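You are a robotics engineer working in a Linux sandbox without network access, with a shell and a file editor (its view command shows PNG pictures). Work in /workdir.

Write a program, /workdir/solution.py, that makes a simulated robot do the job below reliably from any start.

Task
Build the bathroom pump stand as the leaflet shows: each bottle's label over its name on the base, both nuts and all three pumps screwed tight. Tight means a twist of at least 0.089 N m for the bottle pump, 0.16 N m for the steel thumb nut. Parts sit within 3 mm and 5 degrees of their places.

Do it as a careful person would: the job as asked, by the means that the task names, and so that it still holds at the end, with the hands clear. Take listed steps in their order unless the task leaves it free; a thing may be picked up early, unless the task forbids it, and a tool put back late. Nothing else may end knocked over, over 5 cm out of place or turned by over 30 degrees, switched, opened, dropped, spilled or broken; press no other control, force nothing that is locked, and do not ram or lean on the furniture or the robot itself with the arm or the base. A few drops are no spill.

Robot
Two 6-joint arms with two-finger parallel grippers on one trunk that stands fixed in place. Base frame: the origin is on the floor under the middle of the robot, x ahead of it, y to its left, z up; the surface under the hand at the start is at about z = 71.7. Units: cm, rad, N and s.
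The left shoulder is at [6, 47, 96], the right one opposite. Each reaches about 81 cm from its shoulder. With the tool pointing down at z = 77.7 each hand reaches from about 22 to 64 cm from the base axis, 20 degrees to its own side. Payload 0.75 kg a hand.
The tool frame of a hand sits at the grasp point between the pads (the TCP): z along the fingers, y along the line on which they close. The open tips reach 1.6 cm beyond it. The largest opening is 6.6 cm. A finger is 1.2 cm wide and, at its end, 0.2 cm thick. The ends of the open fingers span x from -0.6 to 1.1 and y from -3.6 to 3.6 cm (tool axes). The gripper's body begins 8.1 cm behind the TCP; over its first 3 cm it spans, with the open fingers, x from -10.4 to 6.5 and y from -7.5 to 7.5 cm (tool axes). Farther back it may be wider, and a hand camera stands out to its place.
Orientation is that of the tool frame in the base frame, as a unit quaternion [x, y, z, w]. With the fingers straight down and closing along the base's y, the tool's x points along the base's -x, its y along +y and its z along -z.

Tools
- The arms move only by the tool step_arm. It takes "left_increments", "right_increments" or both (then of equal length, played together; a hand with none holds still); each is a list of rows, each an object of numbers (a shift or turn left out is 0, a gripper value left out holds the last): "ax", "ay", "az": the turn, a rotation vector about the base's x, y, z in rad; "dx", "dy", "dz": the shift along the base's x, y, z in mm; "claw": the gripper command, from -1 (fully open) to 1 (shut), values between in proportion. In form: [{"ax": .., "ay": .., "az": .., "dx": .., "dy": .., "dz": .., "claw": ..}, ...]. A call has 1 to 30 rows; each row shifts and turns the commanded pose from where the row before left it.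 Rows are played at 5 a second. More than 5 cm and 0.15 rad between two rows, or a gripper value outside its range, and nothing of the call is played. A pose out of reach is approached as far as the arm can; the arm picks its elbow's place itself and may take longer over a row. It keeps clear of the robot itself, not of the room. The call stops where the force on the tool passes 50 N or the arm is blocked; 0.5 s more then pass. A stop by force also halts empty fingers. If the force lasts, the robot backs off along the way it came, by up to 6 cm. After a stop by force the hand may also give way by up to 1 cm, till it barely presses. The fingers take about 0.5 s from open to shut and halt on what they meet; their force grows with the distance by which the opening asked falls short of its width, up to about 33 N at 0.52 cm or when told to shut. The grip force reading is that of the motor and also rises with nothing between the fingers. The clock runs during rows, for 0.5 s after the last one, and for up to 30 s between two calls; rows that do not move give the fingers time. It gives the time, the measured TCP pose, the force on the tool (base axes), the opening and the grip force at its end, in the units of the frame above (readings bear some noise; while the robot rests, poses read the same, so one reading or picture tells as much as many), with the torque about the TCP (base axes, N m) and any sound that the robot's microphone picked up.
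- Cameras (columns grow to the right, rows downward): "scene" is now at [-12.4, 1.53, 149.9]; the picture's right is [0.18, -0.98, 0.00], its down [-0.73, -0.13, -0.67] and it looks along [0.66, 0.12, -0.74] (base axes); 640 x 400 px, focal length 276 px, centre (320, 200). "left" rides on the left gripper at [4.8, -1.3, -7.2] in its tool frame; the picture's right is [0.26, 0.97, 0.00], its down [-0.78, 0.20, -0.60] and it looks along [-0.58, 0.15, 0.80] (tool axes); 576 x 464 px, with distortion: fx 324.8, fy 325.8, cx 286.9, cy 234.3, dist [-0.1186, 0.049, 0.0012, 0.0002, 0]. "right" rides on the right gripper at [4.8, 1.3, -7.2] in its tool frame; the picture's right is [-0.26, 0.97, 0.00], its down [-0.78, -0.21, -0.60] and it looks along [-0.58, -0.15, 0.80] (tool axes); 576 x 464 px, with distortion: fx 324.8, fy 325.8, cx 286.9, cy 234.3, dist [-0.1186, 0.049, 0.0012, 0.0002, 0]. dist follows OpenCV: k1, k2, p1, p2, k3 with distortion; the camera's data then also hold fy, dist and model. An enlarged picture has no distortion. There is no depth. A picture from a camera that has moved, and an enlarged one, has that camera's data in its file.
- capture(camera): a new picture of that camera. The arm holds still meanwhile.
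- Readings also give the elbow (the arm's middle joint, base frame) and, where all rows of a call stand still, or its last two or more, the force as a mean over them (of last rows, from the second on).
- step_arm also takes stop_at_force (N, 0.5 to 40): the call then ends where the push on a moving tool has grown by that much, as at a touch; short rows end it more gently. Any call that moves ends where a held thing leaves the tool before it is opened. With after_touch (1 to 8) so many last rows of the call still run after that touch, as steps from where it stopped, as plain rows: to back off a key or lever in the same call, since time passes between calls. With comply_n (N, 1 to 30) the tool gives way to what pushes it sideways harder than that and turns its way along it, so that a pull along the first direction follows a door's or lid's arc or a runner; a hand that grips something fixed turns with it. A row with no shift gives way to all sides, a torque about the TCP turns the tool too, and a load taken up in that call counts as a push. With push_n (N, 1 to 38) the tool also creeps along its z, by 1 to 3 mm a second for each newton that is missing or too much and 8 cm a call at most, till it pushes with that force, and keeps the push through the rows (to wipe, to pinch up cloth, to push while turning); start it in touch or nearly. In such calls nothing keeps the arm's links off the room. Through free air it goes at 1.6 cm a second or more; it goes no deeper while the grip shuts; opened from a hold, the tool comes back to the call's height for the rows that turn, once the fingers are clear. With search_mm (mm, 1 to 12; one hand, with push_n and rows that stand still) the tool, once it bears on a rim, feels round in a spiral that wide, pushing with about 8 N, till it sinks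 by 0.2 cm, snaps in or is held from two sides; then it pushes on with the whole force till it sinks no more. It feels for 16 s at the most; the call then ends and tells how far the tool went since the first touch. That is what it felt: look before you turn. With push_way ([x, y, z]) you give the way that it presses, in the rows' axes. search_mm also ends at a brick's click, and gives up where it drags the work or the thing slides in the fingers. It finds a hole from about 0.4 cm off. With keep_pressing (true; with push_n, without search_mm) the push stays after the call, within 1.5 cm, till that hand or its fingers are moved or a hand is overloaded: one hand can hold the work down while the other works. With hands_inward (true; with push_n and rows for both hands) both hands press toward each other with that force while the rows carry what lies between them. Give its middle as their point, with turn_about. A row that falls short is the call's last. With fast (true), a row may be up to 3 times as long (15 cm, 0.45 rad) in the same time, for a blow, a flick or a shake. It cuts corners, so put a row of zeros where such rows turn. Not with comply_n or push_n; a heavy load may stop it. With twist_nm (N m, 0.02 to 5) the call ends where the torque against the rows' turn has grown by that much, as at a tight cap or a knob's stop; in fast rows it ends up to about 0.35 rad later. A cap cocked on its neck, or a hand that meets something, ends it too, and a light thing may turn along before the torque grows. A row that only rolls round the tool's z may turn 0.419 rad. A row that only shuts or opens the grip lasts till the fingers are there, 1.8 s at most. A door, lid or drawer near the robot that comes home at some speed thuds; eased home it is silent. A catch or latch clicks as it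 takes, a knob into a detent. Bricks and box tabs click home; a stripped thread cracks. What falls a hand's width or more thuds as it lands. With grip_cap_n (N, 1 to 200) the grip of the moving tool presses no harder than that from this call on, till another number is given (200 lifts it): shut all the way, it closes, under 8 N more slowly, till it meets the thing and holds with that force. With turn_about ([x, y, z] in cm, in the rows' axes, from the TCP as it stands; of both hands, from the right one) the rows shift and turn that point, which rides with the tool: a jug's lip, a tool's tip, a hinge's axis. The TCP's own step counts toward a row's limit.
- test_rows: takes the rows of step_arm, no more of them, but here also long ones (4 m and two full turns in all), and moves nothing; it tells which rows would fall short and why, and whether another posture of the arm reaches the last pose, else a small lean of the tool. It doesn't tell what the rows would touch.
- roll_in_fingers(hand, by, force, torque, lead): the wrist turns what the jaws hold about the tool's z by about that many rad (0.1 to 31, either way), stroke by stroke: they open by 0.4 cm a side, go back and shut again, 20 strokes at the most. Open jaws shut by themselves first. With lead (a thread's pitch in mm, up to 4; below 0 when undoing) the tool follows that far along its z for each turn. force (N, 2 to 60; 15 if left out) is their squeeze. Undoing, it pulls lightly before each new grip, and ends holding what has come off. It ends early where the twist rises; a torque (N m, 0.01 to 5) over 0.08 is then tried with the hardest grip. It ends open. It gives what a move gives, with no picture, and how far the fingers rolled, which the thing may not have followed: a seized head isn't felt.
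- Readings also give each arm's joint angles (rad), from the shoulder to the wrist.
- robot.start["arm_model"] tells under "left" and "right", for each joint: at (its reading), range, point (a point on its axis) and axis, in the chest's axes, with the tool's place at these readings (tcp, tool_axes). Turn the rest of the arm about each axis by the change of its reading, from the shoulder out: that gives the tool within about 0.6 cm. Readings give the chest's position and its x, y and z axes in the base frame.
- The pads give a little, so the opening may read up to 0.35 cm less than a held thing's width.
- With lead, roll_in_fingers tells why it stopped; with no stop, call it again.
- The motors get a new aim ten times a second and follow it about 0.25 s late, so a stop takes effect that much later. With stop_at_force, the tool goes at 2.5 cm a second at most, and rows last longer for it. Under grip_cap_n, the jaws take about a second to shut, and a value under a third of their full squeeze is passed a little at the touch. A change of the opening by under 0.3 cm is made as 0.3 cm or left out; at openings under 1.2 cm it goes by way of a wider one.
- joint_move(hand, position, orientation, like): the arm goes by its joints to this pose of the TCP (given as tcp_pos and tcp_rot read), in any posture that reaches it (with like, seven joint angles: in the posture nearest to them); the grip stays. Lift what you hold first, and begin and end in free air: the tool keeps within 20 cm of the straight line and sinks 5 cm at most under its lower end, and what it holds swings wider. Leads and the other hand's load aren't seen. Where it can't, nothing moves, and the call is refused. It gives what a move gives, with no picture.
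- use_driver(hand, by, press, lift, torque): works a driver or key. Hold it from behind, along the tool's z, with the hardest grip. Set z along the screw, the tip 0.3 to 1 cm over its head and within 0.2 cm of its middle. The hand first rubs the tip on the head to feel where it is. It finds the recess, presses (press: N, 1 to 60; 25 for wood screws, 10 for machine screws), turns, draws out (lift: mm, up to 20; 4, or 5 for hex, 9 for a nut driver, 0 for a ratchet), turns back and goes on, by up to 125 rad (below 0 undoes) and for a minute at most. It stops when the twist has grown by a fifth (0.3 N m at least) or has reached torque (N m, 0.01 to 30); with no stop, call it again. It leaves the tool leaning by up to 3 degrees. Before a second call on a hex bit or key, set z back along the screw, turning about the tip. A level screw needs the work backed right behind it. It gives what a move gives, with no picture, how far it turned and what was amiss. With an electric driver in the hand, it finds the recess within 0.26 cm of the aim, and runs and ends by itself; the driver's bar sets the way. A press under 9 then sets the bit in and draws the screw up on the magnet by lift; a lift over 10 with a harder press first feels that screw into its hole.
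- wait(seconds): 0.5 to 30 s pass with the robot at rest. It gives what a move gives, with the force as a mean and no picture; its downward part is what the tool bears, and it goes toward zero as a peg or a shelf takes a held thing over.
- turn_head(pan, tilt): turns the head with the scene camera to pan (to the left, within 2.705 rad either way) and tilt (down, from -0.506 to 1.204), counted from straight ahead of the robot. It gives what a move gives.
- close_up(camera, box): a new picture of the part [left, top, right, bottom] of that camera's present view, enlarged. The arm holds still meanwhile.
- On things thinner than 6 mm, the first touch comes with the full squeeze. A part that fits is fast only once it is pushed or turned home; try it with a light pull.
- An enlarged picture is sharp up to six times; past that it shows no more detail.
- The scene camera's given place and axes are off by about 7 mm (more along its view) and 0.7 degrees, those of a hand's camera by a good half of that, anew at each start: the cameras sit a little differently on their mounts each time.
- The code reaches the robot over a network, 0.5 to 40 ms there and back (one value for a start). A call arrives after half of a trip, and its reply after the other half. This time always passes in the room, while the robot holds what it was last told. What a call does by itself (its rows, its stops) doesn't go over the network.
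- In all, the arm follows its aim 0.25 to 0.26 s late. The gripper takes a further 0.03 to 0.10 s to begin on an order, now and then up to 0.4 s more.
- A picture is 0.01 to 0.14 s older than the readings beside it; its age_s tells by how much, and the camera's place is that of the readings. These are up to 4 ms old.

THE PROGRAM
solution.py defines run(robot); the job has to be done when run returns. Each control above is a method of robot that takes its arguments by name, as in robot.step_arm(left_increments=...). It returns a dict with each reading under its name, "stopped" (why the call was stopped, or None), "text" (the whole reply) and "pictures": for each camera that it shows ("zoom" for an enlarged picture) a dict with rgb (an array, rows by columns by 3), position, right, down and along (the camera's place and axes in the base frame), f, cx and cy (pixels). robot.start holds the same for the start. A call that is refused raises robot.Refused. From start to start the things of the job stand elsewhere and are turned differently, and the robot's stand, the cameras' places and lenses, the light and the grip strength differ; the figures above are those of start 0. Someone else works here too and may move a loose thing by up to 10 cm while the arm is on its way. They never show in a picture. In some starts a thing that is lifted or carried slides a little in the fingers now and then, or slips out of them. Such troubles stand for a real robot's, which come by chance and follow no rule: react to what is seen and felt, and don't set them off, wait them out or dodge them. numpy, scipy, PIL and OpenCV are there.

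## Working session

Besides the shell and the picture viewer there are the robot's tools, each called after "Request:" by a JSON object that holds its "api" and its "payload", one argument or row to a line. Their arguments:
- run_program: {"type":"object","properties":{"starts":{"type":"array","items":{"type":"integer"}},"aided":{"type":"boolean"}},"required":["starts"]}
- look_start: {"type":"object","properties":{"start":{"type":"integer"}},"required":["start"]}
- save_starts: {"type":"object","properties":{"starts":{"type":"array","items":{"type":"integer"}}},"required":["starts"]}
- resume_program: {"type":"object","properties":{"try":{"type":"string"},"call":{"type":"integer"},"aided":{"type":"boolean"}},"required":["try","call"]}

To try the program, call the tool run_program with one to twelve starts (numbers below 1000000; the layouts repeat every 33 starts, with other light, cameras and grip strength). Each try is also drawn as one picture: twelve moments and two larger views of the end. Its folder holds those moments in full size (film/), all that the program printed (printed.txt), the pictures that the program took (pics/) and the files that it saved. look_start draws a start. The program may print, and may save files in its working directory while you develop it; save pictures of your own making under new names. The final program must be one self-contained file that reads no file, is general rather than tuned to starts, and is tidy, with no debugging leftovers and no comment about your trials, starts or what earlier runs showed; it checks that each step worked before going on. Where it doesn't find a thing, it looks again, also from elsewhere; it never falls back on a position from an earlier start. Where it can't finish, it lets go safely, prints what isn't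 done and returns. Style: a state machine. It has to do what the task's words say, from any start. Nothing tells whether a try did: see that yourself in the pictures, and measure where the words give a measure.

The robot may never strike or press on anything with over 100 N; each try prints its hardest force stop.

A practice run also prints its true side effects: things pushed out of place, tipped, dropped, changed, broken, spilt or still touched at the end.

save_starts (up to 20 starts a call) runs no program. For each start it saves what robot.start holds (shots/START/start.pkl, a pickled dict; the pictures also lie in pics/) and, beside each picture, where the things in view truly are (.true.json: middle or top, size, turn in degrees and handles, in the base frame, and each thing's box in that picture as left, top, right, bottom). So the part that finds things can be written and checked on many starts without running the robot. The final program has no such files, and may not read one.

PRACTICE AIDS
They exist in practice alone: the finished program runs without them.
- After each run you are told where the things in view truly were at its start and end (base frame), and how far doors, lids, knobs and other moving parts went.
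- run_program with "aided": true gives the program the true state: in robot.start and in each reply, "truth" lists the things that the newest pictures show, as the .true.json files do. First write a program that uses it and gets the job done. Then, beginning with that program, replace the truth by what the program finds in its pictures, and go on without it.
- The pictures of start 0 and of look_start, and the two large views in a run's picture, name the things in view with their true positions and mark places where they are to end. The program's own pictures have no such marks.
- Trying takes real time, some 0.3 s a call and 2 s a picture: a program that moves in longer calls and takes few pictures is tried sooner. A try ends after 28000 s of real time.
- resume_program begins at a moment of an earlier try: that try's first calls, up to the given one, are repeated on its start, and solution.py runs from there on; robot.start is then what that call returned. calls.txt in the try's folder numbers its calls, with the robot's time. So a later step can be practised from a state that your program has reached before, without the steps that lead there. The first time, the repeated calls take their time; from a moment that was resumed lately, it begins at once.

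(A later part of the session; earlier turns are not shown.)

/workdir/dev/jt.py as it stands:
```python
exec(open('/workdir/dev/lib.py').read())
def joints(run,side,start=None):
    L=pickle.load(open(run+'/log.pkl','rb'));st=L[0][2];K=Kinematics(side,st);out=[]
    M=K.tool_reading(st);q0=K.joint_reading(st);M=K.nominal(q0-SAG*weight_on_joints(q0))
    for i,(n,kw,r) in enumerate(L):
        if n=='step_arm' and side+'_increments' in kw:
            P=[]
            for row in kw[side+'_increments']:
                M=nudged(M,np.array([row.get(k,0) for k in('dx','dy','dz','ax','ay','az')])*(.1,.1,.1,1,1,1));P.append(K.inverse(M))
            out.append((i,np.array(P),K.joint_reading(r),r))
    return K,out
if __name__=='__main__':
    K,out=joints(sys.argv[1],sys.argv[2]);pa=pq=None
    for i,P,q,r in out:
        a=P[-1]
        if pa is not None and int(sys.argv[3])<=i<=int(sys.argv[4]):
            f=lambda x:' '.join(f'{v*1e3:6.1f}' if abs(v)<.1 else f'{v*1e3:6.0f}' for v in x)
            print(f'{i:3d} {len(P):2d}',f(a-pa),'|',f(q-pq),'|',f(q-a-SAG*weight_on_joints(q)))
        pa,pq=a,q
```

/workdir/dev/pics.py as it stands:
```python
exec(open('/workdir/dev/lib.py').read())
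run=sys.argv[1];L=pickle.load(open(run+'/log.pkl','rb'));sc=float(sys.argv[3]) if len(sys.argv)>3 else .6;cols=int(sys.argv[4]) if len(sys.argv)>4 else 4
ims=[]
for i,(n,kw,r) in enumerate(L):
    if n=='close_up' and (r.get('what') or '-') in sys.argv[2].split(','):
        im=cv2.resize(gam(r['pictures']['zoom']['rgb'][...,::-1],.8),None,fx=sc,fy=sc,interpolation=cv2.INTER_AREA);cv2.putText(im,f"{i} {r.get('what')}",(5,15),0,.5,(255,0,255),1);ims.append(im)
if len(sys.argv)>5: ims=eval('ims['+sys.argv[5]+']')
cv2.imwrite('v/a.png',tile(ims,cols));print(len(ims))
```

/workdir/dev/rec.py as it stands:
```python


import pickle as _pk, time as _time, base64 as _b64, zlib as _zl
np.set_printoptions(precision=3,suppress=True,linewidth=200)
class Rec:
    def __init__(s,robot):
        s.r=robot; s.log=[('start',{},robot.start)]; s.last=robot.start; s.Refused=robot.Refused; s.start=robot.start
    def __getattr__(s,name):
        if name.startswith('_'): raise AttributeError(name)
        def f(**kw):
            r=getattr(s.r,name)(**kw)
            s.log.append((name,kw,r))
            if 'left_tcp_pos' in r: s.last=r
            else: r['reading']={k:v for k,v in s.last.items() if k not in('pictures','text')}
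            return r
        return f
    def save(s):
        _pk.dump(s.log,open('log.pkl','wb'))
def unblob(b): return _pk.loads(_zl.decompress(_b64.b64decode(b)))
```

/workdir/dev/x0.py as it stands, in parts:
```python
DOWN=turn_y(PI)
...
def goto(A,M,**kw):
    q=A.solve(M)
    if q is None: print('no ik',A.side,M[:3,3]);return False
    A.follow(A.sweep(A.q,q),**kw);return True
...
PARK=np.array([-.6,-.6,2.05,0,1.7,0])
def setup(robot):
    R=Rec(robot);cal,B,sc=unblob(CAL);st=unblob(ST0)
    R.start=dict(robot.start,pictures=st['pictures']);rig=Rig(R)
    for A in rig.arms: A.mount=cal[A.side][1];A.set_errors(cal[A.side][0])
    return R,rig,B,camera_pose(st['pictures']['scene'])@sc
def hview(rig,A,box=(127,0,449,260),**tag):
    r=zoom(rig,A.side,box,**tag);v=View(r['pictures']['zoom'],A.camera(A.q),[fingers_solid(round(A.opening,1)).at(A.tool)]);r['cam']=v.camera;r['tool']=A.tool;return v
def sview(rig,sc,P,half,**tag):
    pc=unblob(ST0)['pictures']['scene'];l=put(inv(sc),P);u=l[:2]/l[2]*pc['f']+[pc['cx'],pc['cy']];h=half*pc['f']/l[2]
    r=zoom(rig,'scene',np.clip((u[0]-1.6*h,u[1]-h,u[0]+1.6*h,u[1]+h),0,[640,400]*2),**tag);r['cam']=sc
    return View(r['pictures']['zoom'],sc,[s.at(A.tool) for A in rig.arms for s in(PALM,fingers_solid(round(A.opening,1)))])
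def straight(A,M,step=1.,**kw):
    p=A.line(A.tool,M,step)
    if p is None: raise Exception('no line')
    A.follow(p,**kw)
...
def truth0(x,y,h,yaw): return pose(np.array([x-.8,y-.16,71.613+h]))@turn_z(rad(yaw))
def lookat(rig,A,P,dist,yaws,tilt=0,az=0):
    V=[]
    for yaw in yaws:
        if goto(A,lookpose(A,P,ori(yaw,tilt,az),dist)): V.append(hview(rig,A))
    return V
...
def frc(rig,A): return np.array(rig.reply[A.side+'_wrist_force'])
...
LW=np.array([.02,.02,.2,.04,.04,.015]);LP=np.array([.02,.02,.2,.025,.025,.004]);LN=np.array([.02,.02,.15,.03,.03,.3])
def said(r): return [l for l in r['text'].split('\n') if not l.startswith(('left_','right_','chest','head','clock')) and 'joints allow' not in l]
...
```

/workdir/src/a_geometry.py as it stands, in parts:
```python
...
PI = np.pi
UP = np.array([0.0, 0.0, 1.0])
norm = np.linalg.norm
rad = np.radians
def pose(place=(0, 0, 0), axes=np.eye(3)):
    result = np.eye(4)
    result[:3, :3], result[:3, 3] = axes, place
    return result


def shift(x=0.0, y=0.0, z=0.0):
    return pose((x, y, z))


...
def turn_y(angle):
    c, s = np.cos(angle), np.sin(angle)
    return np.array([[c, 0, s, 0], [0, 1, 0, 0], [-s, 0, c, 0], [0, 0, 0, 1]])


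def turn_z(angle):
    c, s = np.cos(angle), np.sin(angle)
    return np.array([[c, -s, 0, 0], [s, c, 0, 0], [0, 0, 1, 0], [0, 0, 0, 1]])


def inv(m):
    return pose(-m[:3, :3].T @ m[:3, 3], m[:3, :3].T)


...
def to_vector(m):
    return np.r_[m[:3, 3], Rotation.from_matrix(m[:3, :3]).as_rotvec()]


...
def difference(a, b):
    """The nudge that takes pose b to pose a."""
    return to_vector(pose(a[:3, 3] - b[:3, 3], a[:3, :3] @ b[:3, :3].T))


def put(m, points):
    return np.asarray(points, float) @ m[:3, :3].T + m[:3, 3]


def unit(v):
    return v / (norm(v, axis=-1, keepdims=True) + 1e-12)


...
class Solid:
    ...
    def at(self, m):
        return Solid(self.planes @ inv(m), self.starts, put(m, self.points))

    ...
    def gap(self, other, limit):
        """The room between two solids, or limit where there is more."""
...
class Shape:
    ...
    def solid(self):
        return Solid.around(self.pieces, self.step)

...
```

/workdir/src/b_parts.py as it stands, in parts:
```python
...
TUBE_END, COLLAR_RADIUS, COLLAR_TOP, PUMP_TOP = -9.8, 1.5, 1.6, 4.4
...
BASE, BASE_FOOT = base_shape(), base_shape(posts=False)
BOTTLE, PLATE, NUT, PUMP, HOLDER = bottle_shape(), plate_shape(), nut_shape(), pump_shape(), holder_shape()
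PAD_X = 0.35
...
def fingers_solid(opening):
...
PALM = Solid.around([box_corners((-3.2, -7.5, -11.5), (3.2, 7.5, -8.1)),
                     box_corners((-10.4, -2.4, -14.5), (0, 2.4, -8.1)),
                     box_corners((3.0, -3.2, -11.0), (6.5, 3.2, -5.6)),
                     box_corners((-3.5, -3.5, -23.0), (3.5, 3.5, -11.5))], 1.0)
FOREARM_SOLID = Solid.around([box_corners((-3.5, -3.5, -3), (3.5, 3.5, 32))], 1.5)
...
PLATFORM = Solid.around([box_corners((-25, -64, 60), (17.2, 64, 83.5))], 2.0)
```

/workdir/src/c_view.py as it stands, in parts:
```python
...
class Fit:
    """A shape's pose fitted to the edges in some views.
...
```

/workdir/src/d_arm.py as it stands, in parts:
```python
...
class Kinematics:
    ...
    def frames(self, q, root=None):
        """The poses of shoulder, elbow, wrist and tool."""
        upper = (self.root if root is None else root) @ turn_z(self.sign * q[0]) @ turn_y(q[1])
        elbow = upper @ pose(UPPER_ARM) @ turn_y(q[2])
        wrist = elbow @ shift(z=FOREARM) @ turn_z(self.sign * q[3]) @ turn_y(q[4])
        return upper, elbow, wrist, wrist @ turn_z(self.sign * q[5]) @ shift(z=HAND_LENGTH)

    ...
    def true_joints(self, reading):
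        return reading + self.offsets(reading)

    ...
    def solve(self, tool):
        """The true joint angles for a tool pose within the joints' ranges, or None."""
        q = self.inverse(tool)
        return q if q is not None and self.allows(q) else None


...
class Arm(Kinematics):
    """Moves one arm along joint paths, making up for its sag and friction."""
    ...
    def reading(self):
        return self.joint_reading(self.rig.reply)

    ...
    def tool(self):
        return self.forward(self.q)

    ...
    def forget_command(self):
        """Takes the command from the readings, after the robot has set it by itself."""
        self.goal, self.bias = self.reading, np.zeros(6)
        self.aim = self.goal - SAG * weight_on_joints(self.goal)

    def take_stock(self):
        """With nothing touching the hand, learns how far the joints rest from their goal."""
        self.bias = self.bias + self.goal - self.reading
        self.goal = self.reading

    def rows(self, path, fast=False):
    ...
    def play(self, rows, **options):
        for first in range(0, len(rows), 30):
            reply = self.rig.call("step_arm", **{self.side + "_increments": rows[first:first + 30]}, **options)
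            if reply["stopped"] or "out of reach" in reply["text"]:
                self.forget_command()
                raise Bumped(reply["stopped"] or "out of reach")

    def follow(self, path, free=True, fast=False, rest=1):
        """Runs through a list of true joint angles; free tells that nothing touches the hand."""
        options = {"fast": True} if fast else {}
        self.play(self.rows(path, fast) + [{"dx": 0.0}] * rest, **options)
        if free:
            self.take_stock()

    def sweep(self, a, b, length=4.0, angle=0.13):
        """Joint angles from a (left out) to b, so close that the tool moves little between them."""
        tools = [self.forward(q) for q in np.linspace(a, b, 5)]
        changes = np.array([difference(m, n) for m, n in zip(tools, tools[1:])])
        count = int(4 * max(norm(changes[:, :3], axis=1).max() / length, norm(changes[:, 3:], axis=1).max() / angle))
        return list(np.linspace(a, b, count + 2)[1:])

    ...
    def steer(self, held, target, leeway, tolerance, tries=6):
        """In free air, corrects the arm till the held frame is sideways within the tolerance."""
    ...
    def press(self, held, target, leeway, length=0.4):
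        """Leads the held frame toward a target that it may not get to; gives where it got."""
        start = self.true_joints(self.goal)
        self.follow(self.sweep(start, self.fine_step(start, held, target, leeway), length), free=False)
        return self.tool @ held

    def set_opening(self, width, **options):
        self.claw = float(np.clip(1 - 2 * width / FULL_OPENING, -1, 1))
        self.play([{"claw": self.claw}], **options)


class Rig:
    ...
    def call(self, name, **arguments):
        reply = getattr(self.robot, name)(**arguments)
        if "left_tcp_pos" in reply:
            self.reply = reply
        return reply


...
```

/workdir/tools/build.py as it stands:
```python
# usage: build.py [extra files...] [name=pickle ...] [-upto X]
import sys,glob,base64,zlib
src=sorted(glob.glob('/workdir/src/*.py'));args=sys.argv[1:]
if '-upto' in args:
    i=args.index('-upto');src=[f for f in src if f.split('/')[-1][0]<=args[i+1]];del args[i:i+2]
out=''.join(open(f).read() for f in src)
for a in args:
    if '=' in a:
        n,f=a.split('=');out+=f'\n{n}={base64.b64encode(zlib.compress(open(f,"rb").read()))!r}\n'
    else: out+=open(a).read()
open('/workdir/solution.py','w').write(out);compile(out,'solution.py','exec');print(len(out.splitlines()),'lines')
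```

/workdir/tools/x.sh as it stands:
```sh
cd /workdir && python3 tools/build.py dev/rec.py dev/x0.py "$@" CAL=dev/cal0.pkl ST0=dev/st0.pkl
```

```bash
cd /workdir && python3 dev/jt.py runs/015_start0 left 20 27; python3 dev/jt.py runs/015_start0 left 45 52;python3 dev/jt.py runs/015_start0 left 69 82; python3 dev/jt.py runs/015_start0 left 103 126; tail -5 runs/015_start0/calls.txt
```

```text
 20  2    5.0   18.7   -8.8    3.8  -14.1    0.0 |    0.4   16.3    0.3    3.6  -19.2   -1.7 |    2.7   -8.0    0.4   -2.0   -1.5    1.1
 21  2   -0.0   -9.0    0.0   -9.4    8.4   -0.0 |   -0.4   -0.2    0.3   -7.7    6.9   -0.5 |    2.3    0.9    0.7   -0.3   -2.8    0.6
 22  2    0.0    0.0    0.0   11.0   -2.4    0.0 |    0.3    0.4   -0.7    9.6   -3.7    0.2 |    2.6    1.2   -0.1   -1.7   -4.2    0.8
 23  2   -0.0   -0.0    0.0  -11.0    3.8   -0.0 |   -0.1    0.1    0.2  -16.3    3.2    5.3 |    2.5    1.4    0.2   -7.0   -4.7    6.1
 24  2    0.0    0.0    0.0   17.4   -1.0   -0.0 |    0.1    0.1    0.0   19.0   -0.1   -1.3 |    2.6    1.5    0.2   -5.3   -3.8    4.8
 25  2    0.0    0.0    0.0  -13.8   -0.0    0.0 |   -0.3   -0.5    0.3   -9.6   -0.2   -3.8 |    2.3    1.0    0.4   -1.1   -4.0    1.0
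 26  6    0.0   52.8    0.5    8.5  -32.6    0.0 |    0.4   42.8   -0.3    3.0  -33.0    0.1 |    2.8   -9.2   -0.0   -6.6   -4.4    1.0
 27  4    0.0   21.8    0.2   -2.9  -16.8    0.0 |   -0.7   15.5    0.5    1.5   -9.7   -0.3 |    2.1  -15.6    0.3   -2.2    2.8    0.8
 45 17    819    457   -591   -5.0    146   2772 |    819    438   -583    6.3    137   2764 |   -6.5  -11.4   17.6    6.8  -10.9   -9.0
 46  7   -4.2    125    233  -11.1   -333  -16.1 |    1.4    126    211  -15.4   -329   -4.9 |   -0.8  -10.4   -3.2    2.5   -7.0    2.2
 47  2    0.0   19.9   -8.8   12.3  -12.0    6.0 |   -0.0   19.4    0.3   12.8  -17.1   -1.7 |   -0.8  -11.1    5.9    3.0  -12.1   -5.5
 48  2    0.0   -9.0    0.0  -12.5    4.6    0.0 |    0.0   -0.3   -0.4  -12.4    8.8    1.9 |   -0.8   -2.3    5.6    3.0   -7.7   -3.7
 49  2    0.0    0.0    0.0   11.9   -3.4    0.0 |   -0.5    0.3    0.0    7.1    0.0    0.1 |   -1.3   -2.1    5.6   -1.9   -4.3   -3.6
 50  2    0.0    0.0    0.0   -6.2   -1.6    0.0 |    0.5    0.1   -0.0   -0.1   -1.8   -0.2 |   -0.8   -2.0    5.5    4.3   -4.5   -3.8
 51  6    0.0   46.2    0.3    2.1  -28.2   -0.0 |    0.1   36.1    1.2   -0.3  -33.1    0.1 |   -0.7  -12.2    6.6    1.9   -9.4   -3.7
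 52  4    0.0   19.2    0.2    0.1  -14.7    0.0 |   -0.8   14.7   -1.9    1.5   -5.2   -0.3 |   -1.6  -16.8    4.7    3.3    0.1   -4.0
 70 19   1252    402   -608    6.4    220   -989 |   1258    379   -603    1.5    216   -978 |    1.1   -8.8    6.9   -2.1    3.1    5.6
 71  8  -15.1   81.2    287    4.9   -342   -9.2 |   -7.3   81.0    267    2.1   -337   -6.6 |    8.9   -9.2  -12.6   -4.9    8.8    8.2
 72  2    5.0   18.3   -8.9    3.8  -13.8    6.0 |   -0.2   19.3    0.2    3.7  -15.7   -0.1 |    3.7   -8.3   -3.5   -5.0    7.0    2.0
 73  6    0.0   31.5    0.2   -2.4  -21.7    0.0 |   -0.2   17.8    0.4    0.0  -12.0    0.1 |    3.5  -22.1   -3.2   -2.6   16.8    2.2
 74  6    0.0  -50.4   -0.2   -0.2   25.3   -0.0 |    0.6   -7.0   -1.2   -4.5   11.9    1.2 |    4.2   21.5   -4.2   -7.0    3.4    3.4
 75  2    0.0  -11.3   -0.0    7.2    1.2    0.0 |   -1.0   -8.7    0.2    7.2    4.0   -1.3 |    3.2   24.2   -4.1   -6.9    6.1    2.0
 76  2    0.0    9.0    0.0   -7.3   -3.7    0.0 |    0.7   -2.1   -0.5   -4.4   -6.9    0.2 |    3.9   13.1   -4.6   -4.0    2.8    2.3
 77  2    0.0    0.0   -0.0    7.9    4.7   -0.0 |   -0.4    0.3   -0.2    8.3    2.8   -0.9 |    3.5   13.4   -4.8   -3.6    1.0    1.4
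 78  2    0.0    0.0    0.0  -11.6    1.4    0.0 |    0.1   -0.2    0.7   -9.1    9.6    0.0 |    3.6   13.2   -4.2   -1.1    9.3    1.4
 79  2    0.0    0.0    0.0    9.2   -9.6    0.0 |    0.4    0.0   -0.3    3.3  -12.2   -0.1 |    4.1   13.2   -4.5   -7.0    6.7    1.3
 80  2    0.0   -0.0    0.0   -6.9    4.4    0.0 |   -0.1   -0.1   -0.0   -6.4   -0.1    0.2 |    4.0   13.1   -4.5   -6.5    2.2    1.5
 81  2    0.0    0.0    0.0   11.6    2.5   -0.0 |   -0.5    0.3   -0.3    8.3    2.6   -0.5 |    3.5   13.4   -4.8   -9.7    2.3    1.0
 82  2    0.0    0.0    0.0   -7.8    1.4   -0.0 |    0.1    0.0    0.2   -0.1    0.1   -2.2 |    3.6   13.5   -4.6   -2.0    1.0   -1.2
103  6   -0.7   -155   -174    2.6    331  -23.7 |   -0.6   -180   -134    7.1    326  -11.0 |   -5.7  -47.3    153   19.5   -130   10.6
105  6    316   -251    479   -8.1   -217   64.3 |    316   -234    414  -11.1   -193   63.0 |   -5.1  -27.8   88.6   16.5   -106    9.2
106  4  -12.7   43.1   34.3   10.4  -55.7  -22.3 |   -7.5   26.9   20.7   11.0  -43.9  -20.6 |    0.1  -44.1   75.2   17.2  -94.3   11.0
108  2    4.7   19.9   -9.2    5.5   -1.4    5.9 |   -0.0   19.5    0.4    9.0  -11.2   -0.1 |   -4.6  -44.7   84.9   20.8   -104    5.0
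109  2    0.1   -8.6   -0.0   -9.6    8.4   -0.6 |    0.2   -0.0    0.1   -5.4   12.4    0.2 |   -4.6  -36.0   85.0   24.9  -99.9    5.8
110  2   -0.1   -0.0   -0.2    7.0   -4.7    0.5 |   -0.1    0.0   -0.1   -0.1   -0.1   -0.0 |   -4.6  -35.9   85.1   17.8  -95.2    5.3
111  2   -0.0   -0.0   -0.1    1.5   -2.8    0.1 |    0.0    0.0    0.0    0.0    0.0    0.0 |   -4.6  -35.9   85.1   16.3  -92.5    5.2
112  2   -0.0   -0.0   -0.1    1.5   -2.8    0.1 |   -0.0   -0.2   -0.3    0.2  -10.2    0.0 |   -4.7  -36.0   84.9   15.0 -100.0    5.1
113  2   -0.0    0.0    0.0    1.6    4.3   -0.1 |   -0.1    0.1   -0.2   -0.0   -0.1   -0.0 |   -4.7  -36.0   84.6   13.4   -104    5.1
114  2   -0.0    0.0    0.0    1.7    2.6    0.0 |    0.4   -0.0    0.5    3.8    7.3    0.0 |   -4.3  -36.0   85.2   15.6  -99.7    5.1
115  2    0.1   -0.0    0.1   -8.9   -3.4   -0.3 |   -0.1    0.2   -0.5   -7.3   -5.6    1.5 |   -4.5  -35.8   84.5   17.1   -102    7.0
116  5   -0.2   38.1    1.3   10.8  -11.6    0.6 |   -1.3    5.4   -3.1    6.5   -7.4    0.1 |   -5.7  -68.5   80.2   12.8  -97.7    6.4
117  5    0.1  -46.2   -1.6   -3.3   16.7   -0.4 |    0.4   -1.8    1.1    2.4    7.0    1.3 |   -5.5  -24.1   82.9   18.6   -107    8.1
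118  2    0.3    8.6    0.8   -5.3    2.1  -11.5 |   -0.0   -0.2    0.1   -3.6    3.0   -3.3 |   -5.7  -32.9   82.2   20.3   -106   16.3
119  5    9.9   13.9   48.4   -9.6  -61.5   20.0 |    3.0   -4.0   31.3  -12.1  -48.7   14.4 |  -12.6  -50.7   65.2   17.7  -93.7   10.7
120  5   -4.8  -46.1  -11.3    2.2   17.1   -5.8 |   -0.1  -10.5    1.8    1.9    6.8   -4.0 |   -8.0  -15.0   78.2   17.4   -104   12.4
121  2    0.2   -6.3    0.0    7.3    0.3  -12.3 |    0.2  -10.0    3.5    3.0   -0.2   -9.9 |   -8.0  -18.6   81.7   13.1   -105   14.8
122  2   -0.2    8.8    0.1    2.2   -3.0    5.9 |   -1.3    0.3    0.5    4.2   -0.7   -2.3 |   -9.1  -27.2   82.1   15.3   -102    6.7
123  5   -0.1   38.6    1.4    1.0  -17.9    0.4 |    0.2   20.4    4.0    1.6  -13.2    0.1 |   -8.8  -45.5   84.8   15.8  -97.4    6.4
124  5   -0.0   26.7    1.1   -2.7  -15.6    0.2 |    0.0   28.1   -0.8   -0.5  -17.4    1.8 |   -8.7  -44.3   83.0   18.0  -99.2    8.0
126  1    0.0    0.0    0.0    0.0    0.0    0.0 |    0.3    1.3    0.2    3.9   -5.2   -4.1 |   -8.5  -43.0   83.3   22.0   -104    3.9
124 176.1 s step_arm
125 176.1 s close_up
126 177.1 s step_arm
127 178.8 s step_arm
128 178.9 s close_up
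```

```bash
cd /workdir && sed -i 's/^FRICTION = .*/FRICTION = np.array([0.005, 0.009, 0.009, 0.0015, 0.0, 0.005])/' src/d_arm.py && cat > dev/x4.py <<'E'
def tq(rig,A): return np.array(rig.reply[A.side+'_wrist_torque'])
def run(robot):
    R,rig,B,sc=setup(robot);Lf,A=rig.arms
    try:
        Lf.follow(Lf.sweep(Lf.q,PARK))
        M=truth0(30.1,-32.4,0,0)
        V=lookat(rig,A,put(M,(0,0,1)),20,[0,70]);f=Fit(NUT,M,V,[1,1,.1,1e-3,1e-3,1e-3],(30,20,10,6,4,3));print('nut',f.quality.round(2),difference(f.pose,M));M=f.pose
        G=shift(z=1.9)@turn_z(.5)@DOWN;T=M@G;A.set_opening(4)
        goto(A,shift(z=5)@T);straight(A,shift(z=.5)@T,2);A.steer(shift(z=1),T@shift(z=1),LN,.08)
        A.set_opening(0);A.play([{'dx':0.}]);print(' open',A.opening,rig.reply['right_grip_force'],'moved',difference(A.tool,T))
        H=inv(A.tool)@M
        straight(A,shift(z=18)@T,3)
        v=hview(rig,A,(200,130,380,275),what='held');f=Fit(NUT,A.tool@H,[v],[.2,.2,.1,.05,.05,1e-3],(30,20,10,6,4,3));print(' held',f.quality.round(2),f.count,to_vector(inv(A.tool)@f.pose@DOWN))
        H=inv(A.tool)@f.pose
        V=lookat(rig,A,put(B,(6,0,12)),26,[60,-20],25,60);f=Fit(PLATE,B@shift(z=12),V,[.3,.3,.2,1e-3,1e-3,.01]);print('plate',f.quality.round(2),to_vector(inv(B@shift(z=12))@f.pose))
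        D=B@shift(11.6,0,12.5)
        for yaw in np.arange(0,2*PI,.1):
            q=A.solve(D@turn_z(yaw)@inv(H))
            if q is not None and q[5]<-2.6: D=D@turn_z(yaw);break
        T=D@inv(H);goto(A,shift(z=5)@T);straight(A,shift(z=2.3)@T,1)
        v=hview(rig,A,(200,130,380,275),what='held');sview(rig,sc,put(D,(0,0,1)),4,what='held')
        for k in range(4):
            n=len(R.log);A.steer(H,shift(z=1.7)@D,LN,.05,8);print('  steer',len(R.log)-n,to_vector(inv(D)@A.tool@H))
            v=hview(rig,A,(200,130,380,275),what='held')
            e=to_vector(inv(D)@A.press(H,shift(z=.3)@D,LN,.25));print('  z',e,frc(rig,A),said(rig.reply),len(R.log)-1)
            v=hview(rig,A,(200,130,380,275),what='held');sview(rig,sc,put(D,(0,0,1)),4,what='held')
            if norm(e[:2])<.06 or e[2]<1: break
            A.press(H,shift(z=1.8)@D,LN);A.take_stock()
        for k in range(5):
            q=A.true_joints(A.goal);A.follow([q+[0,0,0,0,0,.37*j] for j in(1,2,3)],free=False,fast=True);print('  turn',to_vector(inv(D)@A.tool@H)[:3],A.q[5].round(2),tq(rig,A),said(rig.reply))
        v=hview(rig,A,(200,130,380,275),what='held');sview(rig,sc,put(D,(0,0,1)),4,what='held')
    finally:
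        R.save()
E
sh tools/x.sh dev/x4.py
```

```text
876 lines
```

Request:
{"api": "resume_program", "payload": {
  "try": "015_start0",
  "call": 127,
  "aided": true
}}

```text
start 0: the program ran to its end; ended at 231 s after 43 calls; force stops 0; side effects: pumps nut1 is still touched; picture: runs/016_start0/film.png
truly, at the start (base frame, cm): pump stand base middle [29.8, 7.2, 78.6], turned -84.0 degrees; square shampoo bottle middle [28.3, 34.5, 78.4], turned -80.0 degrees; square conditioner bottle middle [38.4, 39.9, 78.4], turned 166.0 degrees; square body wash bottle middle [48.0, 53.6, 78.4], turned 44.0 degrees; collar plate middle [45.9, 11.8, 73.5], turned -69.0 degrees; bottle pump middle [57.9, -25.5, 74.0], turned -126.0 degrees; bottle pump middle [56.2, -11.7, 73.1], turned -173.0 degrees; bottle pump middle [35.0, -13.7, 73.1], turned 141.0 degrees; steel thumb nut middle [47.4, -40.6, 72.4], turned 93.0 degrees; steel thumb nut middle [30.1, -32.4, 72.4], turned -94.0 degrees; wooden pump holder middle [50.1, -17.8, 77.1], turned -82.0 degrees; wooden plate rest middle [45.9, 11.8, 72.5], turned -69.0 degrees; pump stand leaflet middle [68.9, 18.4, 84.9], turned -85.0 degrees
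truly, at the end (base frame, cm): pump stand base middle [29.8, 7.2, 78.6], turned -84.0 degrees; square shampoo bottle middle [29.1, 13.4, 79.2], turned -84.0 degrees; square conditioner bottle middle [29.8, 7.2, 79.2], turned -84.0 degrees; square body wash bottle middle [30.5, 1.1, 79.2], turned -83.0 degrees; collar plate middle [29.7, 7.2, 84.0], turned -84.0 degrees; bottle pump middle [56.2, -11.7, 73.1], turned -173.0 degrees; bottle pump middle [35.0, -13.7, 73.1], turned 141.0 degrees; steel thumb nut middle [47.4, -40.6, 72.4], turned 93.0 degrees; steel thumb nut middle [31.0, -4.2, 85.4], turned 134.0 degrees; wooden pump holder middle [50.1, -17.8, 77.1], turned -82.0 degrees; wooden plate rest middle [45.9, 11.8, 72.5], turned -69.0 degrees; pump stand leaflet middle [68.9, 18.4, 84.9], turned -85.0 degrees
nut 0.94 [ 0.005  0.005 -0.054  0.    -0.    -0.   ]
 open 2.3 32.8 moved [ 0.013 -0.069  0.062 -0.003  0.006  0.003]
 held 0.9 60 [-0.037  0.009  1.782 -0.002 -0.014  0.504]
plate 0.76 [ 0.033 -0.022 -0.018 -0.     0.    -0.004]
  steer 8 [-0.023  0.083  1.63   0.01  -0.    -0.002]
  z [-0.021 -0.039  0.727  0.011 -0.008 -0.005] [-2.1 -6.3  3.9] [] 34
  turn [ 0.016 -0.002  0.732] -1.57 [-0.06  0.24  0.12] []
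  turn [0.074 0.005 0.705] -0.46 [0.04 0.17 0.21] []
  turn [ 0.077 -0.049  0.692] 0.65 [0.14 0.33 0.2 ] []
  turn [-0.009 -0.067  0.68 ] 1.76 [0.12 0.02 0.15] []
  turn [-0.006 -0.059  0.668] 2.87 [-0.05  0.41  0.17] []
```

```bash
cd /workdir && python3 dev/pics.py runs/016_start0 held .6 5
```

```text
8
```

View /workdir/v/a.png

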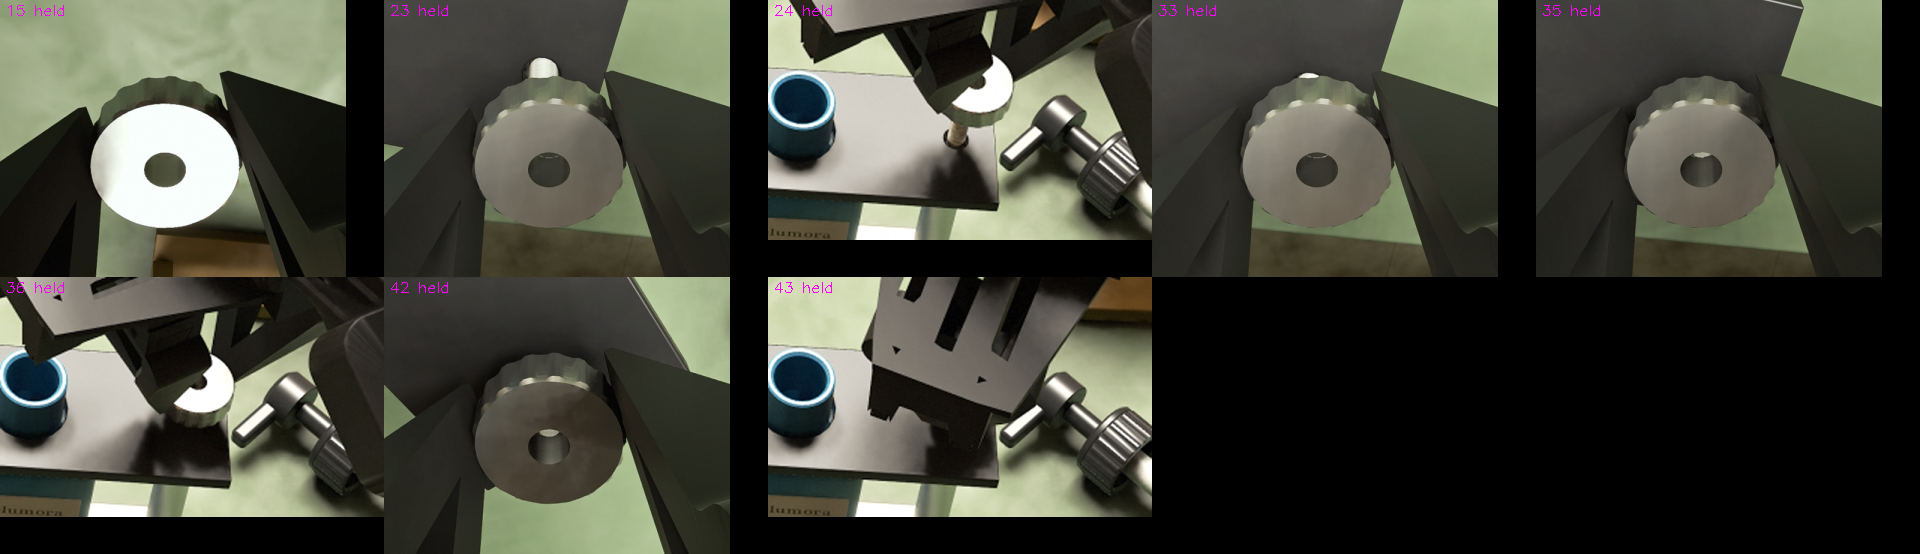

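```bash
cd /workdir && cat > dev/x5.py <<'E'
def tq(rig,A): return np.array(rig.reply[A.side+'_wrist_torque'])
def roll(A,to,step=.4,**kw):
    q=A.true_joints(A.goal);n=int(abs(to-A.goal[5])/step)+1;p=[q+[0,0,0,0,0,d] for d in np.linspace(0,to-A.goal[5],n+1)[1:]]
    r=A.rig.call('step_arm',**{A.side+'_increments':A.rows(p,True)},fast=True,**kw)
    if r['stopped']: A.forget_command()
    return r
def run(robot):
    R,rig,B,sc=setup(robot);Lf,A=rig.arms
    try:
        D=B@shift(11.6,0,12.5);H=shift(z=1.85)@DOWN
        for k in range(9):
            A.set_opening(3.4);A.take_stock();roll(A,-2.85);A.take_stock()
            e=to_vector(inv(D)@A.tool@H);print('open',e[:3],tq(rig,A)[2],end=' ')
            A.steer(H,pose(put(D,(0,0,e[2])),(A.tool@H)[:3,:3]),LN,.1,3)
            A.set_opening(0);print('shut',A.opening,tq(rig,A)[2],end=' ')
            r=roll(A,2.85,.3,twist_nm=.2);print('turn',to_vector(inv(D)@A.tool@H)[:3],A.q[5].round(2),tq(rig,A)[2],said(r),len(R.log)-1)
            v=hview(rig,A,(200,130,380,275),what='held')
            if r['stopped']: break
    finally:
        R.save()
E
sh tools/x.sh dev/x5.py
```

```text
863 lines
```

Request:
{"api": "resume_program", "payload": {
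  "try": "016_start0",
  "call": 41,
  "aided": true
}}

```text
start 0: the program crashed; ended at 62 s after 2 calls; force stops 0; side effects: pumps conditioner is still touched; picture: runs/017_start0/film.png
truly, at the start (base frame, cm): pump stand base middle [29.8, 7.2, 78.6], turned -84.0 degrees; square shampoo bottle middle [28.3, 34.5, 78.4], turned -80.0 degrees; square conditioner bottle middle [38.4, 39.9, 78.4], turned 166.0 degrees; square body wash bottle middle [48.0, 53.6, 78.4], turned 44.0 degrees; collar plate middle [45.9, 11.8, 73.5], turned -69.0 degrees; bottle pump middle [57.9, -25.5, 74.0], turned -126.0 degrees; bottle pump middle [56.2, -11.7, 73.1], turned -173.0 degrees; bottle pump middle [35.0, -13.7, 73.1], turned 141.0 degrees; steel thumb nut middle [47.4, -40.6, 72.4], turned 93.0 degrees; steel thumb nut middle [30.1, -32.4, 72.4], turned -94.0 degrees; wooden pump holder middle [50.1, -17.8, 77.1], turned -82.0 degrees; wooden plate rest middle [45.9, 11.8, 72.5], turned -69.0 degrees; pump stand leaflet middle [68.9, 18.4, 84.9], turned -85.0 degrees
truly, at the end (base frame, cm): pump stand base middle [29.8, 7.2, 78.6], turned -84.0 degrees; square shampoo bottle middle [29.1, 13.4, 79.2], turned -84.0 degrees; square conditioner bottle middle [38.6, 40.0, 81.3], turned 166.0 degrees; square body wash bottle middle [48.0, 53.6, 78.4], turned 44.0 degrees; collar plate middle [45.9, 11.8, 73.5], turned -69.0 degrees; bottle pump middle [57.9, -25.5, 74.0], turned -126.0 degrees; bottle pump middle [56.2, -11.7, 73.1], turned -173.0 degrees; bottle pump middle [35.0, -13.7, 73.1], turned 141.0 degrees; steel thumb nut middle [47.4, -40.6, 72.4], turned 93.0 degrees; steel thumb nut middle [30.1, -32.4, 72.4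], turned -94.0 degrees; wooden plate rest middle [45.9, 11.8, 72.5], turned -69.0 degrees; pump stand leaflet middle [68.9, 18.4, 84.9], turned -85.0 degrees
open [ 51.308 -15.311  21.711] -0.1 Traceback (most recent call last):
  File "<frozen runpy>", line 203, in _run_module_as_main
  File "<frozen runpy>", line 88, in _run_code
  File "solution.py", line 853, in run
    A.steer(H,pose(put(D,(0,0,e[2])),(A.tool@H)[:3,:3]),LN,.1,3)
    ~~~~~~~^^^^^^^^^^^^^^^^^^^^^^^^^^^^^^^^^^^^^^^^^^^^^^^^^^^^^
  File "solution.py", line 691, in steer
    step = self.fine_step(self.q, held, target, leeway) - self.q
           ~~~~~~~~~~~~~~^^^^^^^^^^^^^^^^^^^^^^^^^^^^^^
  File "solution.py", line 682, in fine_step
    raise Bumped("the arm has no way to its aim")
<run_path>.Bumped: the arm has no way to its aim
```

```bash
cd /workdir && python3 dev/pics.py runs/017_start0 held .6 5; head -3 runs/016_start0/calls.txt; tail -3 runs/016_start0/calls.txt
```

```text
1 4.2 s step_arm
2 6.5 s step_arm
3 6.5 s close_up
168 231.3 s step_arm
169 231.3 s close_up
170 231.4 s close_upTraceback (most recent call last):
  File "/workdir/dev/pics.py", line 8, in <module>
    cv2.imwrite('v/a.png',tile(ims,cols));print(len(ims))
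                          ~~~~^^^^^^^^^^
  File "<string>", line 17, in tile
ValueError: max() iterable argument is empty
```

Request:
{"api": "resume_program", "payload": {
  "try": "016_start0",
  "call": 168,
  "aided": true
}}

```text
start 0: the program ran to its end; ended at 306 s after 39 calls; force stops 0; side effects: pumps nut1 is still touched; picture: runs/018_start0/film.png
truly, at the start (base frame, cm): pump stand base middle [29.8, 7.2, 78.6], turned -84.0 degrees; square shampoo bottle middle [28.3, 34.5, 78.4], turned -80.0 degrees; square conditioner bottle middle [38.4, 39.9, 78.4], turned 166.0 degrees; square body wash bottle middle [48.0, 53.6, 78.4], turned 44.0 degrees; collar plate middle [45.9, 11.8, 73.5], turned -69.0 degrees; bottle pump middle [57.9, -25.5, 74.0], turned -126.0 degrees; bottle pump middle [56.2, -11.7, 73.1], turned -173.0 degrees; bottle pump middle [35.0, -13.7, 73.1], turned 141.0 degrees; steel thumb nut middle [47.4, -40.6, 72.4], turned 93.0 degrees; steel thumb nut middle [30.1, -32.4, 72.4], turned -94.0 degrees; wooden pump holder middle [50.1, -17.8, 77.1], turned -82.0 degrees; wooden plate rest middle [45.9, 11.8, 72.5], turned -69.0 degrees; pump stand leaflet middle [68.9, 18.4, 84.9], turned -85.0 degrees
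truly, at the end (base frame, cm): pump stand base middle [29.7, 7.1, 78.6], turned -84.0 degrees; square shampoo bottle middle [29.1, 13.3, 79.2], turned -84.0 degrees; square conditioner bottle middle [29.7, 7.2, 79.2], turned -84.0 degrees; square body wash bottle middle [30.4, 1.0, 79.2], turned -83.0 degrees; collar plate middle [29.7, 7.2, 84.0], turned -84.0 degrees; bottle pump middle [57.9, -25.5, 74.0], turned -126.0 degrees; bottle pump middle [56.2, -11.7, 73.1], turned -173.0 degrees; bottle pump middle [35.0, -13.7, 73.1], turned 141.0 degrees; steel thumb nut middle [47.4, -40.6, 72.4], turned 93.0 degrees; steel thumb nut middle [30.9, -4.3, 84.9], turned 71.0 degrees; wooden pump holder middle [50.1, -17.8, 77.1], turned -82.0 degrees; wooden plate rest middle [45.9, 11.8, 72.5], turned -69.0 degrees; pump stand leaflet middle [68.9, 18.4, 84.9], turned -85.0 degrees
open [-0.169  0.086  0.617] -0.14 shut 2.34 -0.06 turn [ 0.098 -0.273  0.531] 2.82 0.22 [] 6
open [-0.091  0.018  0.79 ] -0.08 shut 2.3 -0.1 turn [-0.23  -0.153  0.697] 2.83 0.09 [] 11
open [ 0.022 -0.135  0.723] -0.11 shut 2.34 -0.07 turn [-0.132 -0.034  0.626] 2.82 0.11 [] 18
open [ 0.026 -0.011  0.578] -0.14 shut 2.38 -0.13 turn [ 0.043 -0.045  0.485] 2.82 0.14 [] 23
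open [0.143 0.085 0.54 ] -0.11 shut 2.38 0.12 turn [ 0.065 -0.181  0.471] 2.83 0.12 [] 30
open [-0.1   -0.087  0.63 ] -0.06 shut 2.38 0.12 turn [0.09  0.02  0.584] 1.38 -0.65 ['stopped in row 16 (right hand): the torque grew by the amount asked; the commanded pose is now the measured one'] 38
```

```bash
cd /workdir && python3 dev/pics.py runs/018_start0 held .5 5; tail -3 runs/018_start0/calls.txt
```

```text
6
205 301.9 s step_arm
206 305.6 s step_arm
207 305.7 s close_up
```

```bash
cd /workdir && cat >> dev/x0.py <<'E'
def tq(rig,A): return np.array(rig.reply[A.side+'_wrist_torque'])
def roll(A,to,step=.4,**kw):
    q=A.true_joints(A.goal);n=int(abs(to-A.goal[5])/step)+1;p=[q+[0,0,0,0,0,d] for d in np.linspace(0,to-A.goal[5],n+1)[1:]]
    r=A.rig.call('step_arm',**{A.side+'_increments':A.rows(p,True)},fast=True,**kw)
    if r['stopped']: A.forget_command()
    return r
E
cat > dev/x5.py <<'E'
def run(robot):
    R,rig,B,sc=setup(robot);Lf,A=rig.arms
    try:
        roll(A,0.2,.3);out=[]
        for k in range(30):
            r=roll(A,A.goal[5]+.06);out.append(f'{A.goal[5]:.2f}:{A.reading[5]:.3f}:{tq(rig,A)[2]:.2f}'+''.join(said(r)))
            if tq(rig,A)[2]>.9: break
        r=rig.call('wait',seconds=1);print(r['text'][-900:])
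        for k in range(8):
            r=roll(A,A.goal[5]-.04);out.append(f'{A.goal[5]:.2f}:{A.reading[5]:.3f}:{tq(rig,A)[2]:.2f}'+''.join(said(r)))
        print(' '.join(out))
    finally:
        R.save()
E
sh tools/x.sh dev/x5.py
```

```text
862 lines
```

Request:
{"api": "resume_program", "payload": {
  "try": "018_start0",
  "call": 205,
  "aided": true
}}

```text
start 0: the program ran to its end; ended at 336 s after 40 calls; force stops 0; side effects: none; picture: runs/019_start0/film.png
truly, at the start (base frame, cm): pump stand base middle [29.8, 7.2, 78.6], turned -84.0 degrees; square shampoo bottle middle [28.3, 34.5, 78.4], turned -80.0 degrees; square conditioner bottle middle [38.4, 39.9, 78.4], turned 166.0 degrees; square body wash bottle middle [48.0, 53.6, 78.4], turned 44.0 degrees; collar plate middle [45.9, 11.8, 73.5], turned -69.0 degrees; bottle pump middle [57.9, -25.5, 74.0], turned -126.0 degrees; bottle pump middle [56.2, -11.7, 73.1], turned -173.0 degrees; bottle pump middle [35.0, -13.7, 73.1], turned 141.0 degrees; steel thumb nut middle [47.4, -40.6, 72.4], turned 93.0 degrees; steel thumb nut middle [30.1, -32.4, 72.4], turned -94.0 degrees; wooden pump holder middle [50.1, -17.8, 77.1], turned -82.0 degrees; wooden plate rest middle [45.9, 11.8, 72.5], turned -69.0 degrees; pump stand leaflet middle [68.9, 18.4, 84.9], turned -85.0 degrees
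truly, at the end (base frame, cm): pump stand base middle [29.7, 7.0, 78.6], turned -84.0 degrees; square shampoo bottle middle [29.1, 13.2, 79.2], turned -84.0 degrees; square conditioner bottle middle [29.7, 7.0, 79.2], turned -84.0 degrees; square body wash bottle middle [30.4, 0.8, 79.2], turned -84.0 degrees; collar plate middle [29.7, 7.0, 84.0], turned -84.0 degrees; bottle pump middle [56.2, -11.7, 73.1], turned -173.0 degrees; bottle pump middle [35.0, -13.7, 73.1], turned 141.0 degrees; steel thumb nut middle [47.4, -40.6, 72.4], turned 93.0 degrees; wooden plate rest middle [45.9, 11.8, 72.5], turned -69.0 degrees; wooden pump holder middle [50.1, -17.8, 77.1], turned -82.0 degrees; pump stand leaflet middle [68.9, 18.4, 84.9], turned -85.0 degrees
clock: 328.8
left_tcp_pos: [20.54, 57.74, 109.12]
left_tcp_rot: [-0.282, 0.958, 0.041, 0.02]
left_wrist_force: [4.3, 2.8, 4.3]
left_mean force: [4.44, 1.54, 4.43]
left_wrist_torque: [0.07, 0.02, -0.11]
left_gripper_width: 6.59
left_grip_force: 0.1
left_joint angles: [-0.56, -0.625, 0.0, 2.021, -0.07, 1.684, 0.003]
left_elbow: [-4.81, 40.29, 123.79]
right_tcp_pos: [29.87, -3.21, 86.66]
right_tcp_rot: [0.458, 0.889, 0.016, -0.01]
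right_wrist_force: [-3.6, -2.1, -0.2]
right_mean force: [-2.61, -2.5, 0.03]
right_wrist_torque: [-0.03, 0.11, 0.26]
right_gripper_width: 2.18
right_grip_force: 33.2
right_joint angles: [1.063, 0.579, 0.0, 1.375, 0.024, 1.155, 2.004]
right_elbow: [16.39, -28.3, 117.8]
chest position: [-0.02, 0.0, 96.02]
chest axes: [[1.0, 0.0, 0.0], [0.0, 1.0, -0.0001], [0.0, 0.0001, 1.0]]
head pan, tilt: [0.183, 0.834]
0.26:0.260:0.12 0.32:0.317:0.18 0.38:0.380:0.17 0.44:0.438:0.20 0.50:0.501:0.12 0.56:0.557:0.13 0.62:0.621:0.13 0.68:0.679:0.13 0.74:0.742:0.20 0.80:0.801:0.26 0.86:0.853:0.30 0.92:0.909:0.39 0.98:0.967:0.42 1.04:1.031:0.48 1.10:1.084:0.54 1.16:1.145:0.62 1.22:1.210:0.53 1.28:1.272:0.55 1.34:1.326:0.68 1.40:1.379:0.73 1.46:1.436:0.73 1.52:1.497:0.79 1.58:1.566:0.70 1.64:1.625:0.73 1.70:1.691:0.50 1.76:1.751:0.52 1.82:1.813:0.52 1.88:1.871:0.55 1.94:1.930:0.55 2.00:2.000:0.34 1.96:1.976:-0.32 1.92:1.936:-0.29 1.88:1.894:-0.30 1.84:1.857:-0.43 1.80:1.817:-0.41 1.76:1.777:-0.48 1.72:1.723:0.02stopped in row 1 (right hand): the held thing left the tool; the commanded pose is now the measured one 1.68:1.682:-0.16
```

```bash
cd /workdir
cat >> dev/x0.py <<'E'
def room(A,q,opening,obst,table,lim=1.):
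    up,el,wr,T=A.frames(q);parts=[fingers_solid(round(opening,1)).at(T),PALM.at(T),FOREARM_SOLID.at(el)]
    return min([lim]+[p.low[2]-table for p in parts]+[p.gap(o,lim) for p in parts for o in obst])
def stand(B): return [BASE.solid.at(B),PLATE.solid.at(B@shift(z=12)),PLATFORM]+[BOTTLE.solid.at(B@shift(x,0,.8)) for x in(-6.25,0,6.25)]
E
cat > dev/x5.py <<'E'
def run(robot):
    R,rig,B,sc=setup(robot);Lf,A=rig.arms;B=shift(-.05,-.1)@B
    try:
        A.set_opening(4.4);A.take_stock();straight(A,shift(z=10)@A.tool,3)
        V=lookat(rig,A,put(truth0(35,-13.7,1.45,0),(0,0,0)),24,[0,70]);best=None
        for yaw in (141,231,321,51):
            for roll_ in(PI/2,-PI/2):
                M=truth0(35,-13.7,1.45,yaw)@turn_y(PI/2)@turn_z(roll_+PI/2)@shift(0,.7,2.7)
                f=Fit(PUMP,M,V,[.5,.5,.3,.1,.1,.1],(16,10,6,4,3))
                if best is None or f.quality>best.quality: best=f
        M=best.pose;print('pump',best.quality,M[:3],M[2,3]-B[2,3])
        zp=M[:3,2];side=unit(np.cross(UP,zp));u=np.cross(zp,side);obst=stand(B);C=[]
        for th in(45,60,75):
            for s in(1,-1):
                tz=-np.cos(rad(th))*zp-np.sin(rad(th))*u;T=pose(put(M,(0,0,.8)),np.c_[np.cross(s*side,tz),s*side,tz])@shift(-PAD_X,0,-.7)
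                q=A.solve(T)
                if q is None or room(A,q,4.4,obst,B[2,3])<.15: print(th,s,q,None if q is None else room(A,q,4.4,obst,B[2,3]));continue
                H=inv(T)@M
                for az in range(0,360,15):
                    D=B@shift(6.25,0,12.8)@turn_z(rad(az));qs=[A.solve(shift(z=z)@D@inv(H)) for z in(0,6,12.5)]
                    if all(x is not None for x in qs) and room(A,qs[0],4.4,obst,B[2,3])>.9: C.append((th-20*min(min(x[4] for x in qs),.8),th,s,az,T,D,qs[0]))
        C.sort(key=lambda c:c[0]);print([c[1:4] for c in C]);_,th,s,az,T,D,q=C[0];print(q)
        goto(A,shift(z=8)@T);straight(A,shift(z=.6)@T,2);A.steer(shift(z=.7),T@shift(z=.7),LW,.1)
        hview(rig,A,(0,0,576,464),what='held')
        A.set_opening(0);A.play([{'dx':0.}]);print(' open',A.opening,'moved',difference(A.tool,T));H=inv(A.tool)@M
        straight(A,shift(z=22)@T,3);T=D@inv(H);goto(A,shift(z=13)@T)
        v=hview(rig,A,(0,0,576,464),what='held');s=sview(rig,sc,put(A.tool@H,(0,0,-3)),9,what='held')
        for W in([v],[s],[v,s]):
            f=Fit(PUMP,A.tool@H,W,[.3,.3,.3,.1,.1,.1],(16,10,6,4,3));print(' held',f.quality.round(2),f.count,difference(f.pose,A.tool@H))
        H=inv(A.tool)@f.pose;T=D@inv(H);tip=shift(z=TUBE_END)
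        straight(A,shift(z=12)@T,1);A.steer(H@tip,shift(z=11.8)@D@tip,LW*2,.15);sview(rig,sc,put(D,(0,0,4)),9,what='held')
        straight(A,shift(z=5)@T,1.5);print(to_vector(inv(D)@A.tool@H),frc(rig,A));sview(rig,sc,put(D,(0,0,4)),9,what='held')
        straight(A,shift(z=2)@T,1);A.steer(H,shift(z=1.9)@D,LW*2,.1);print(to_vector(inv(D)@A.tool@H),frc(rig,A))
        for z in(1,.4,0):
            e=to_vector(inv(D)@A.press(H,shift(z=z)@D,LW*2));print('  z',z,e,frc(rig,A),said(rig.reply));sview(rig,sc,put(D,(0,0,1)),5,what='held')
            if e[2]>z+.3: break
        A.set_opening(4.4);A.take_stock();print(said(rig.reply));straight(A,A.tool@shift(z=-7),2);s=sview(rig,sc,put(D,(0,0,1)),5,what='held');v=hview(rig,A,(0,0,576,464),what='held')
        f=Fit(PUMP,D@shift(z=e[2]),[v,s],[.3,.3,.3,.1,.1,.1],(16,10,6,4,3),obst);print(' after',f.quality.round(2),f.count,to_vector(inv(B@shift(6.25,0,12.8))@f.pose))
    finally:
        R.save()
E
sh tools/x.sh dev/x5.py
```

```text
893 lines
```

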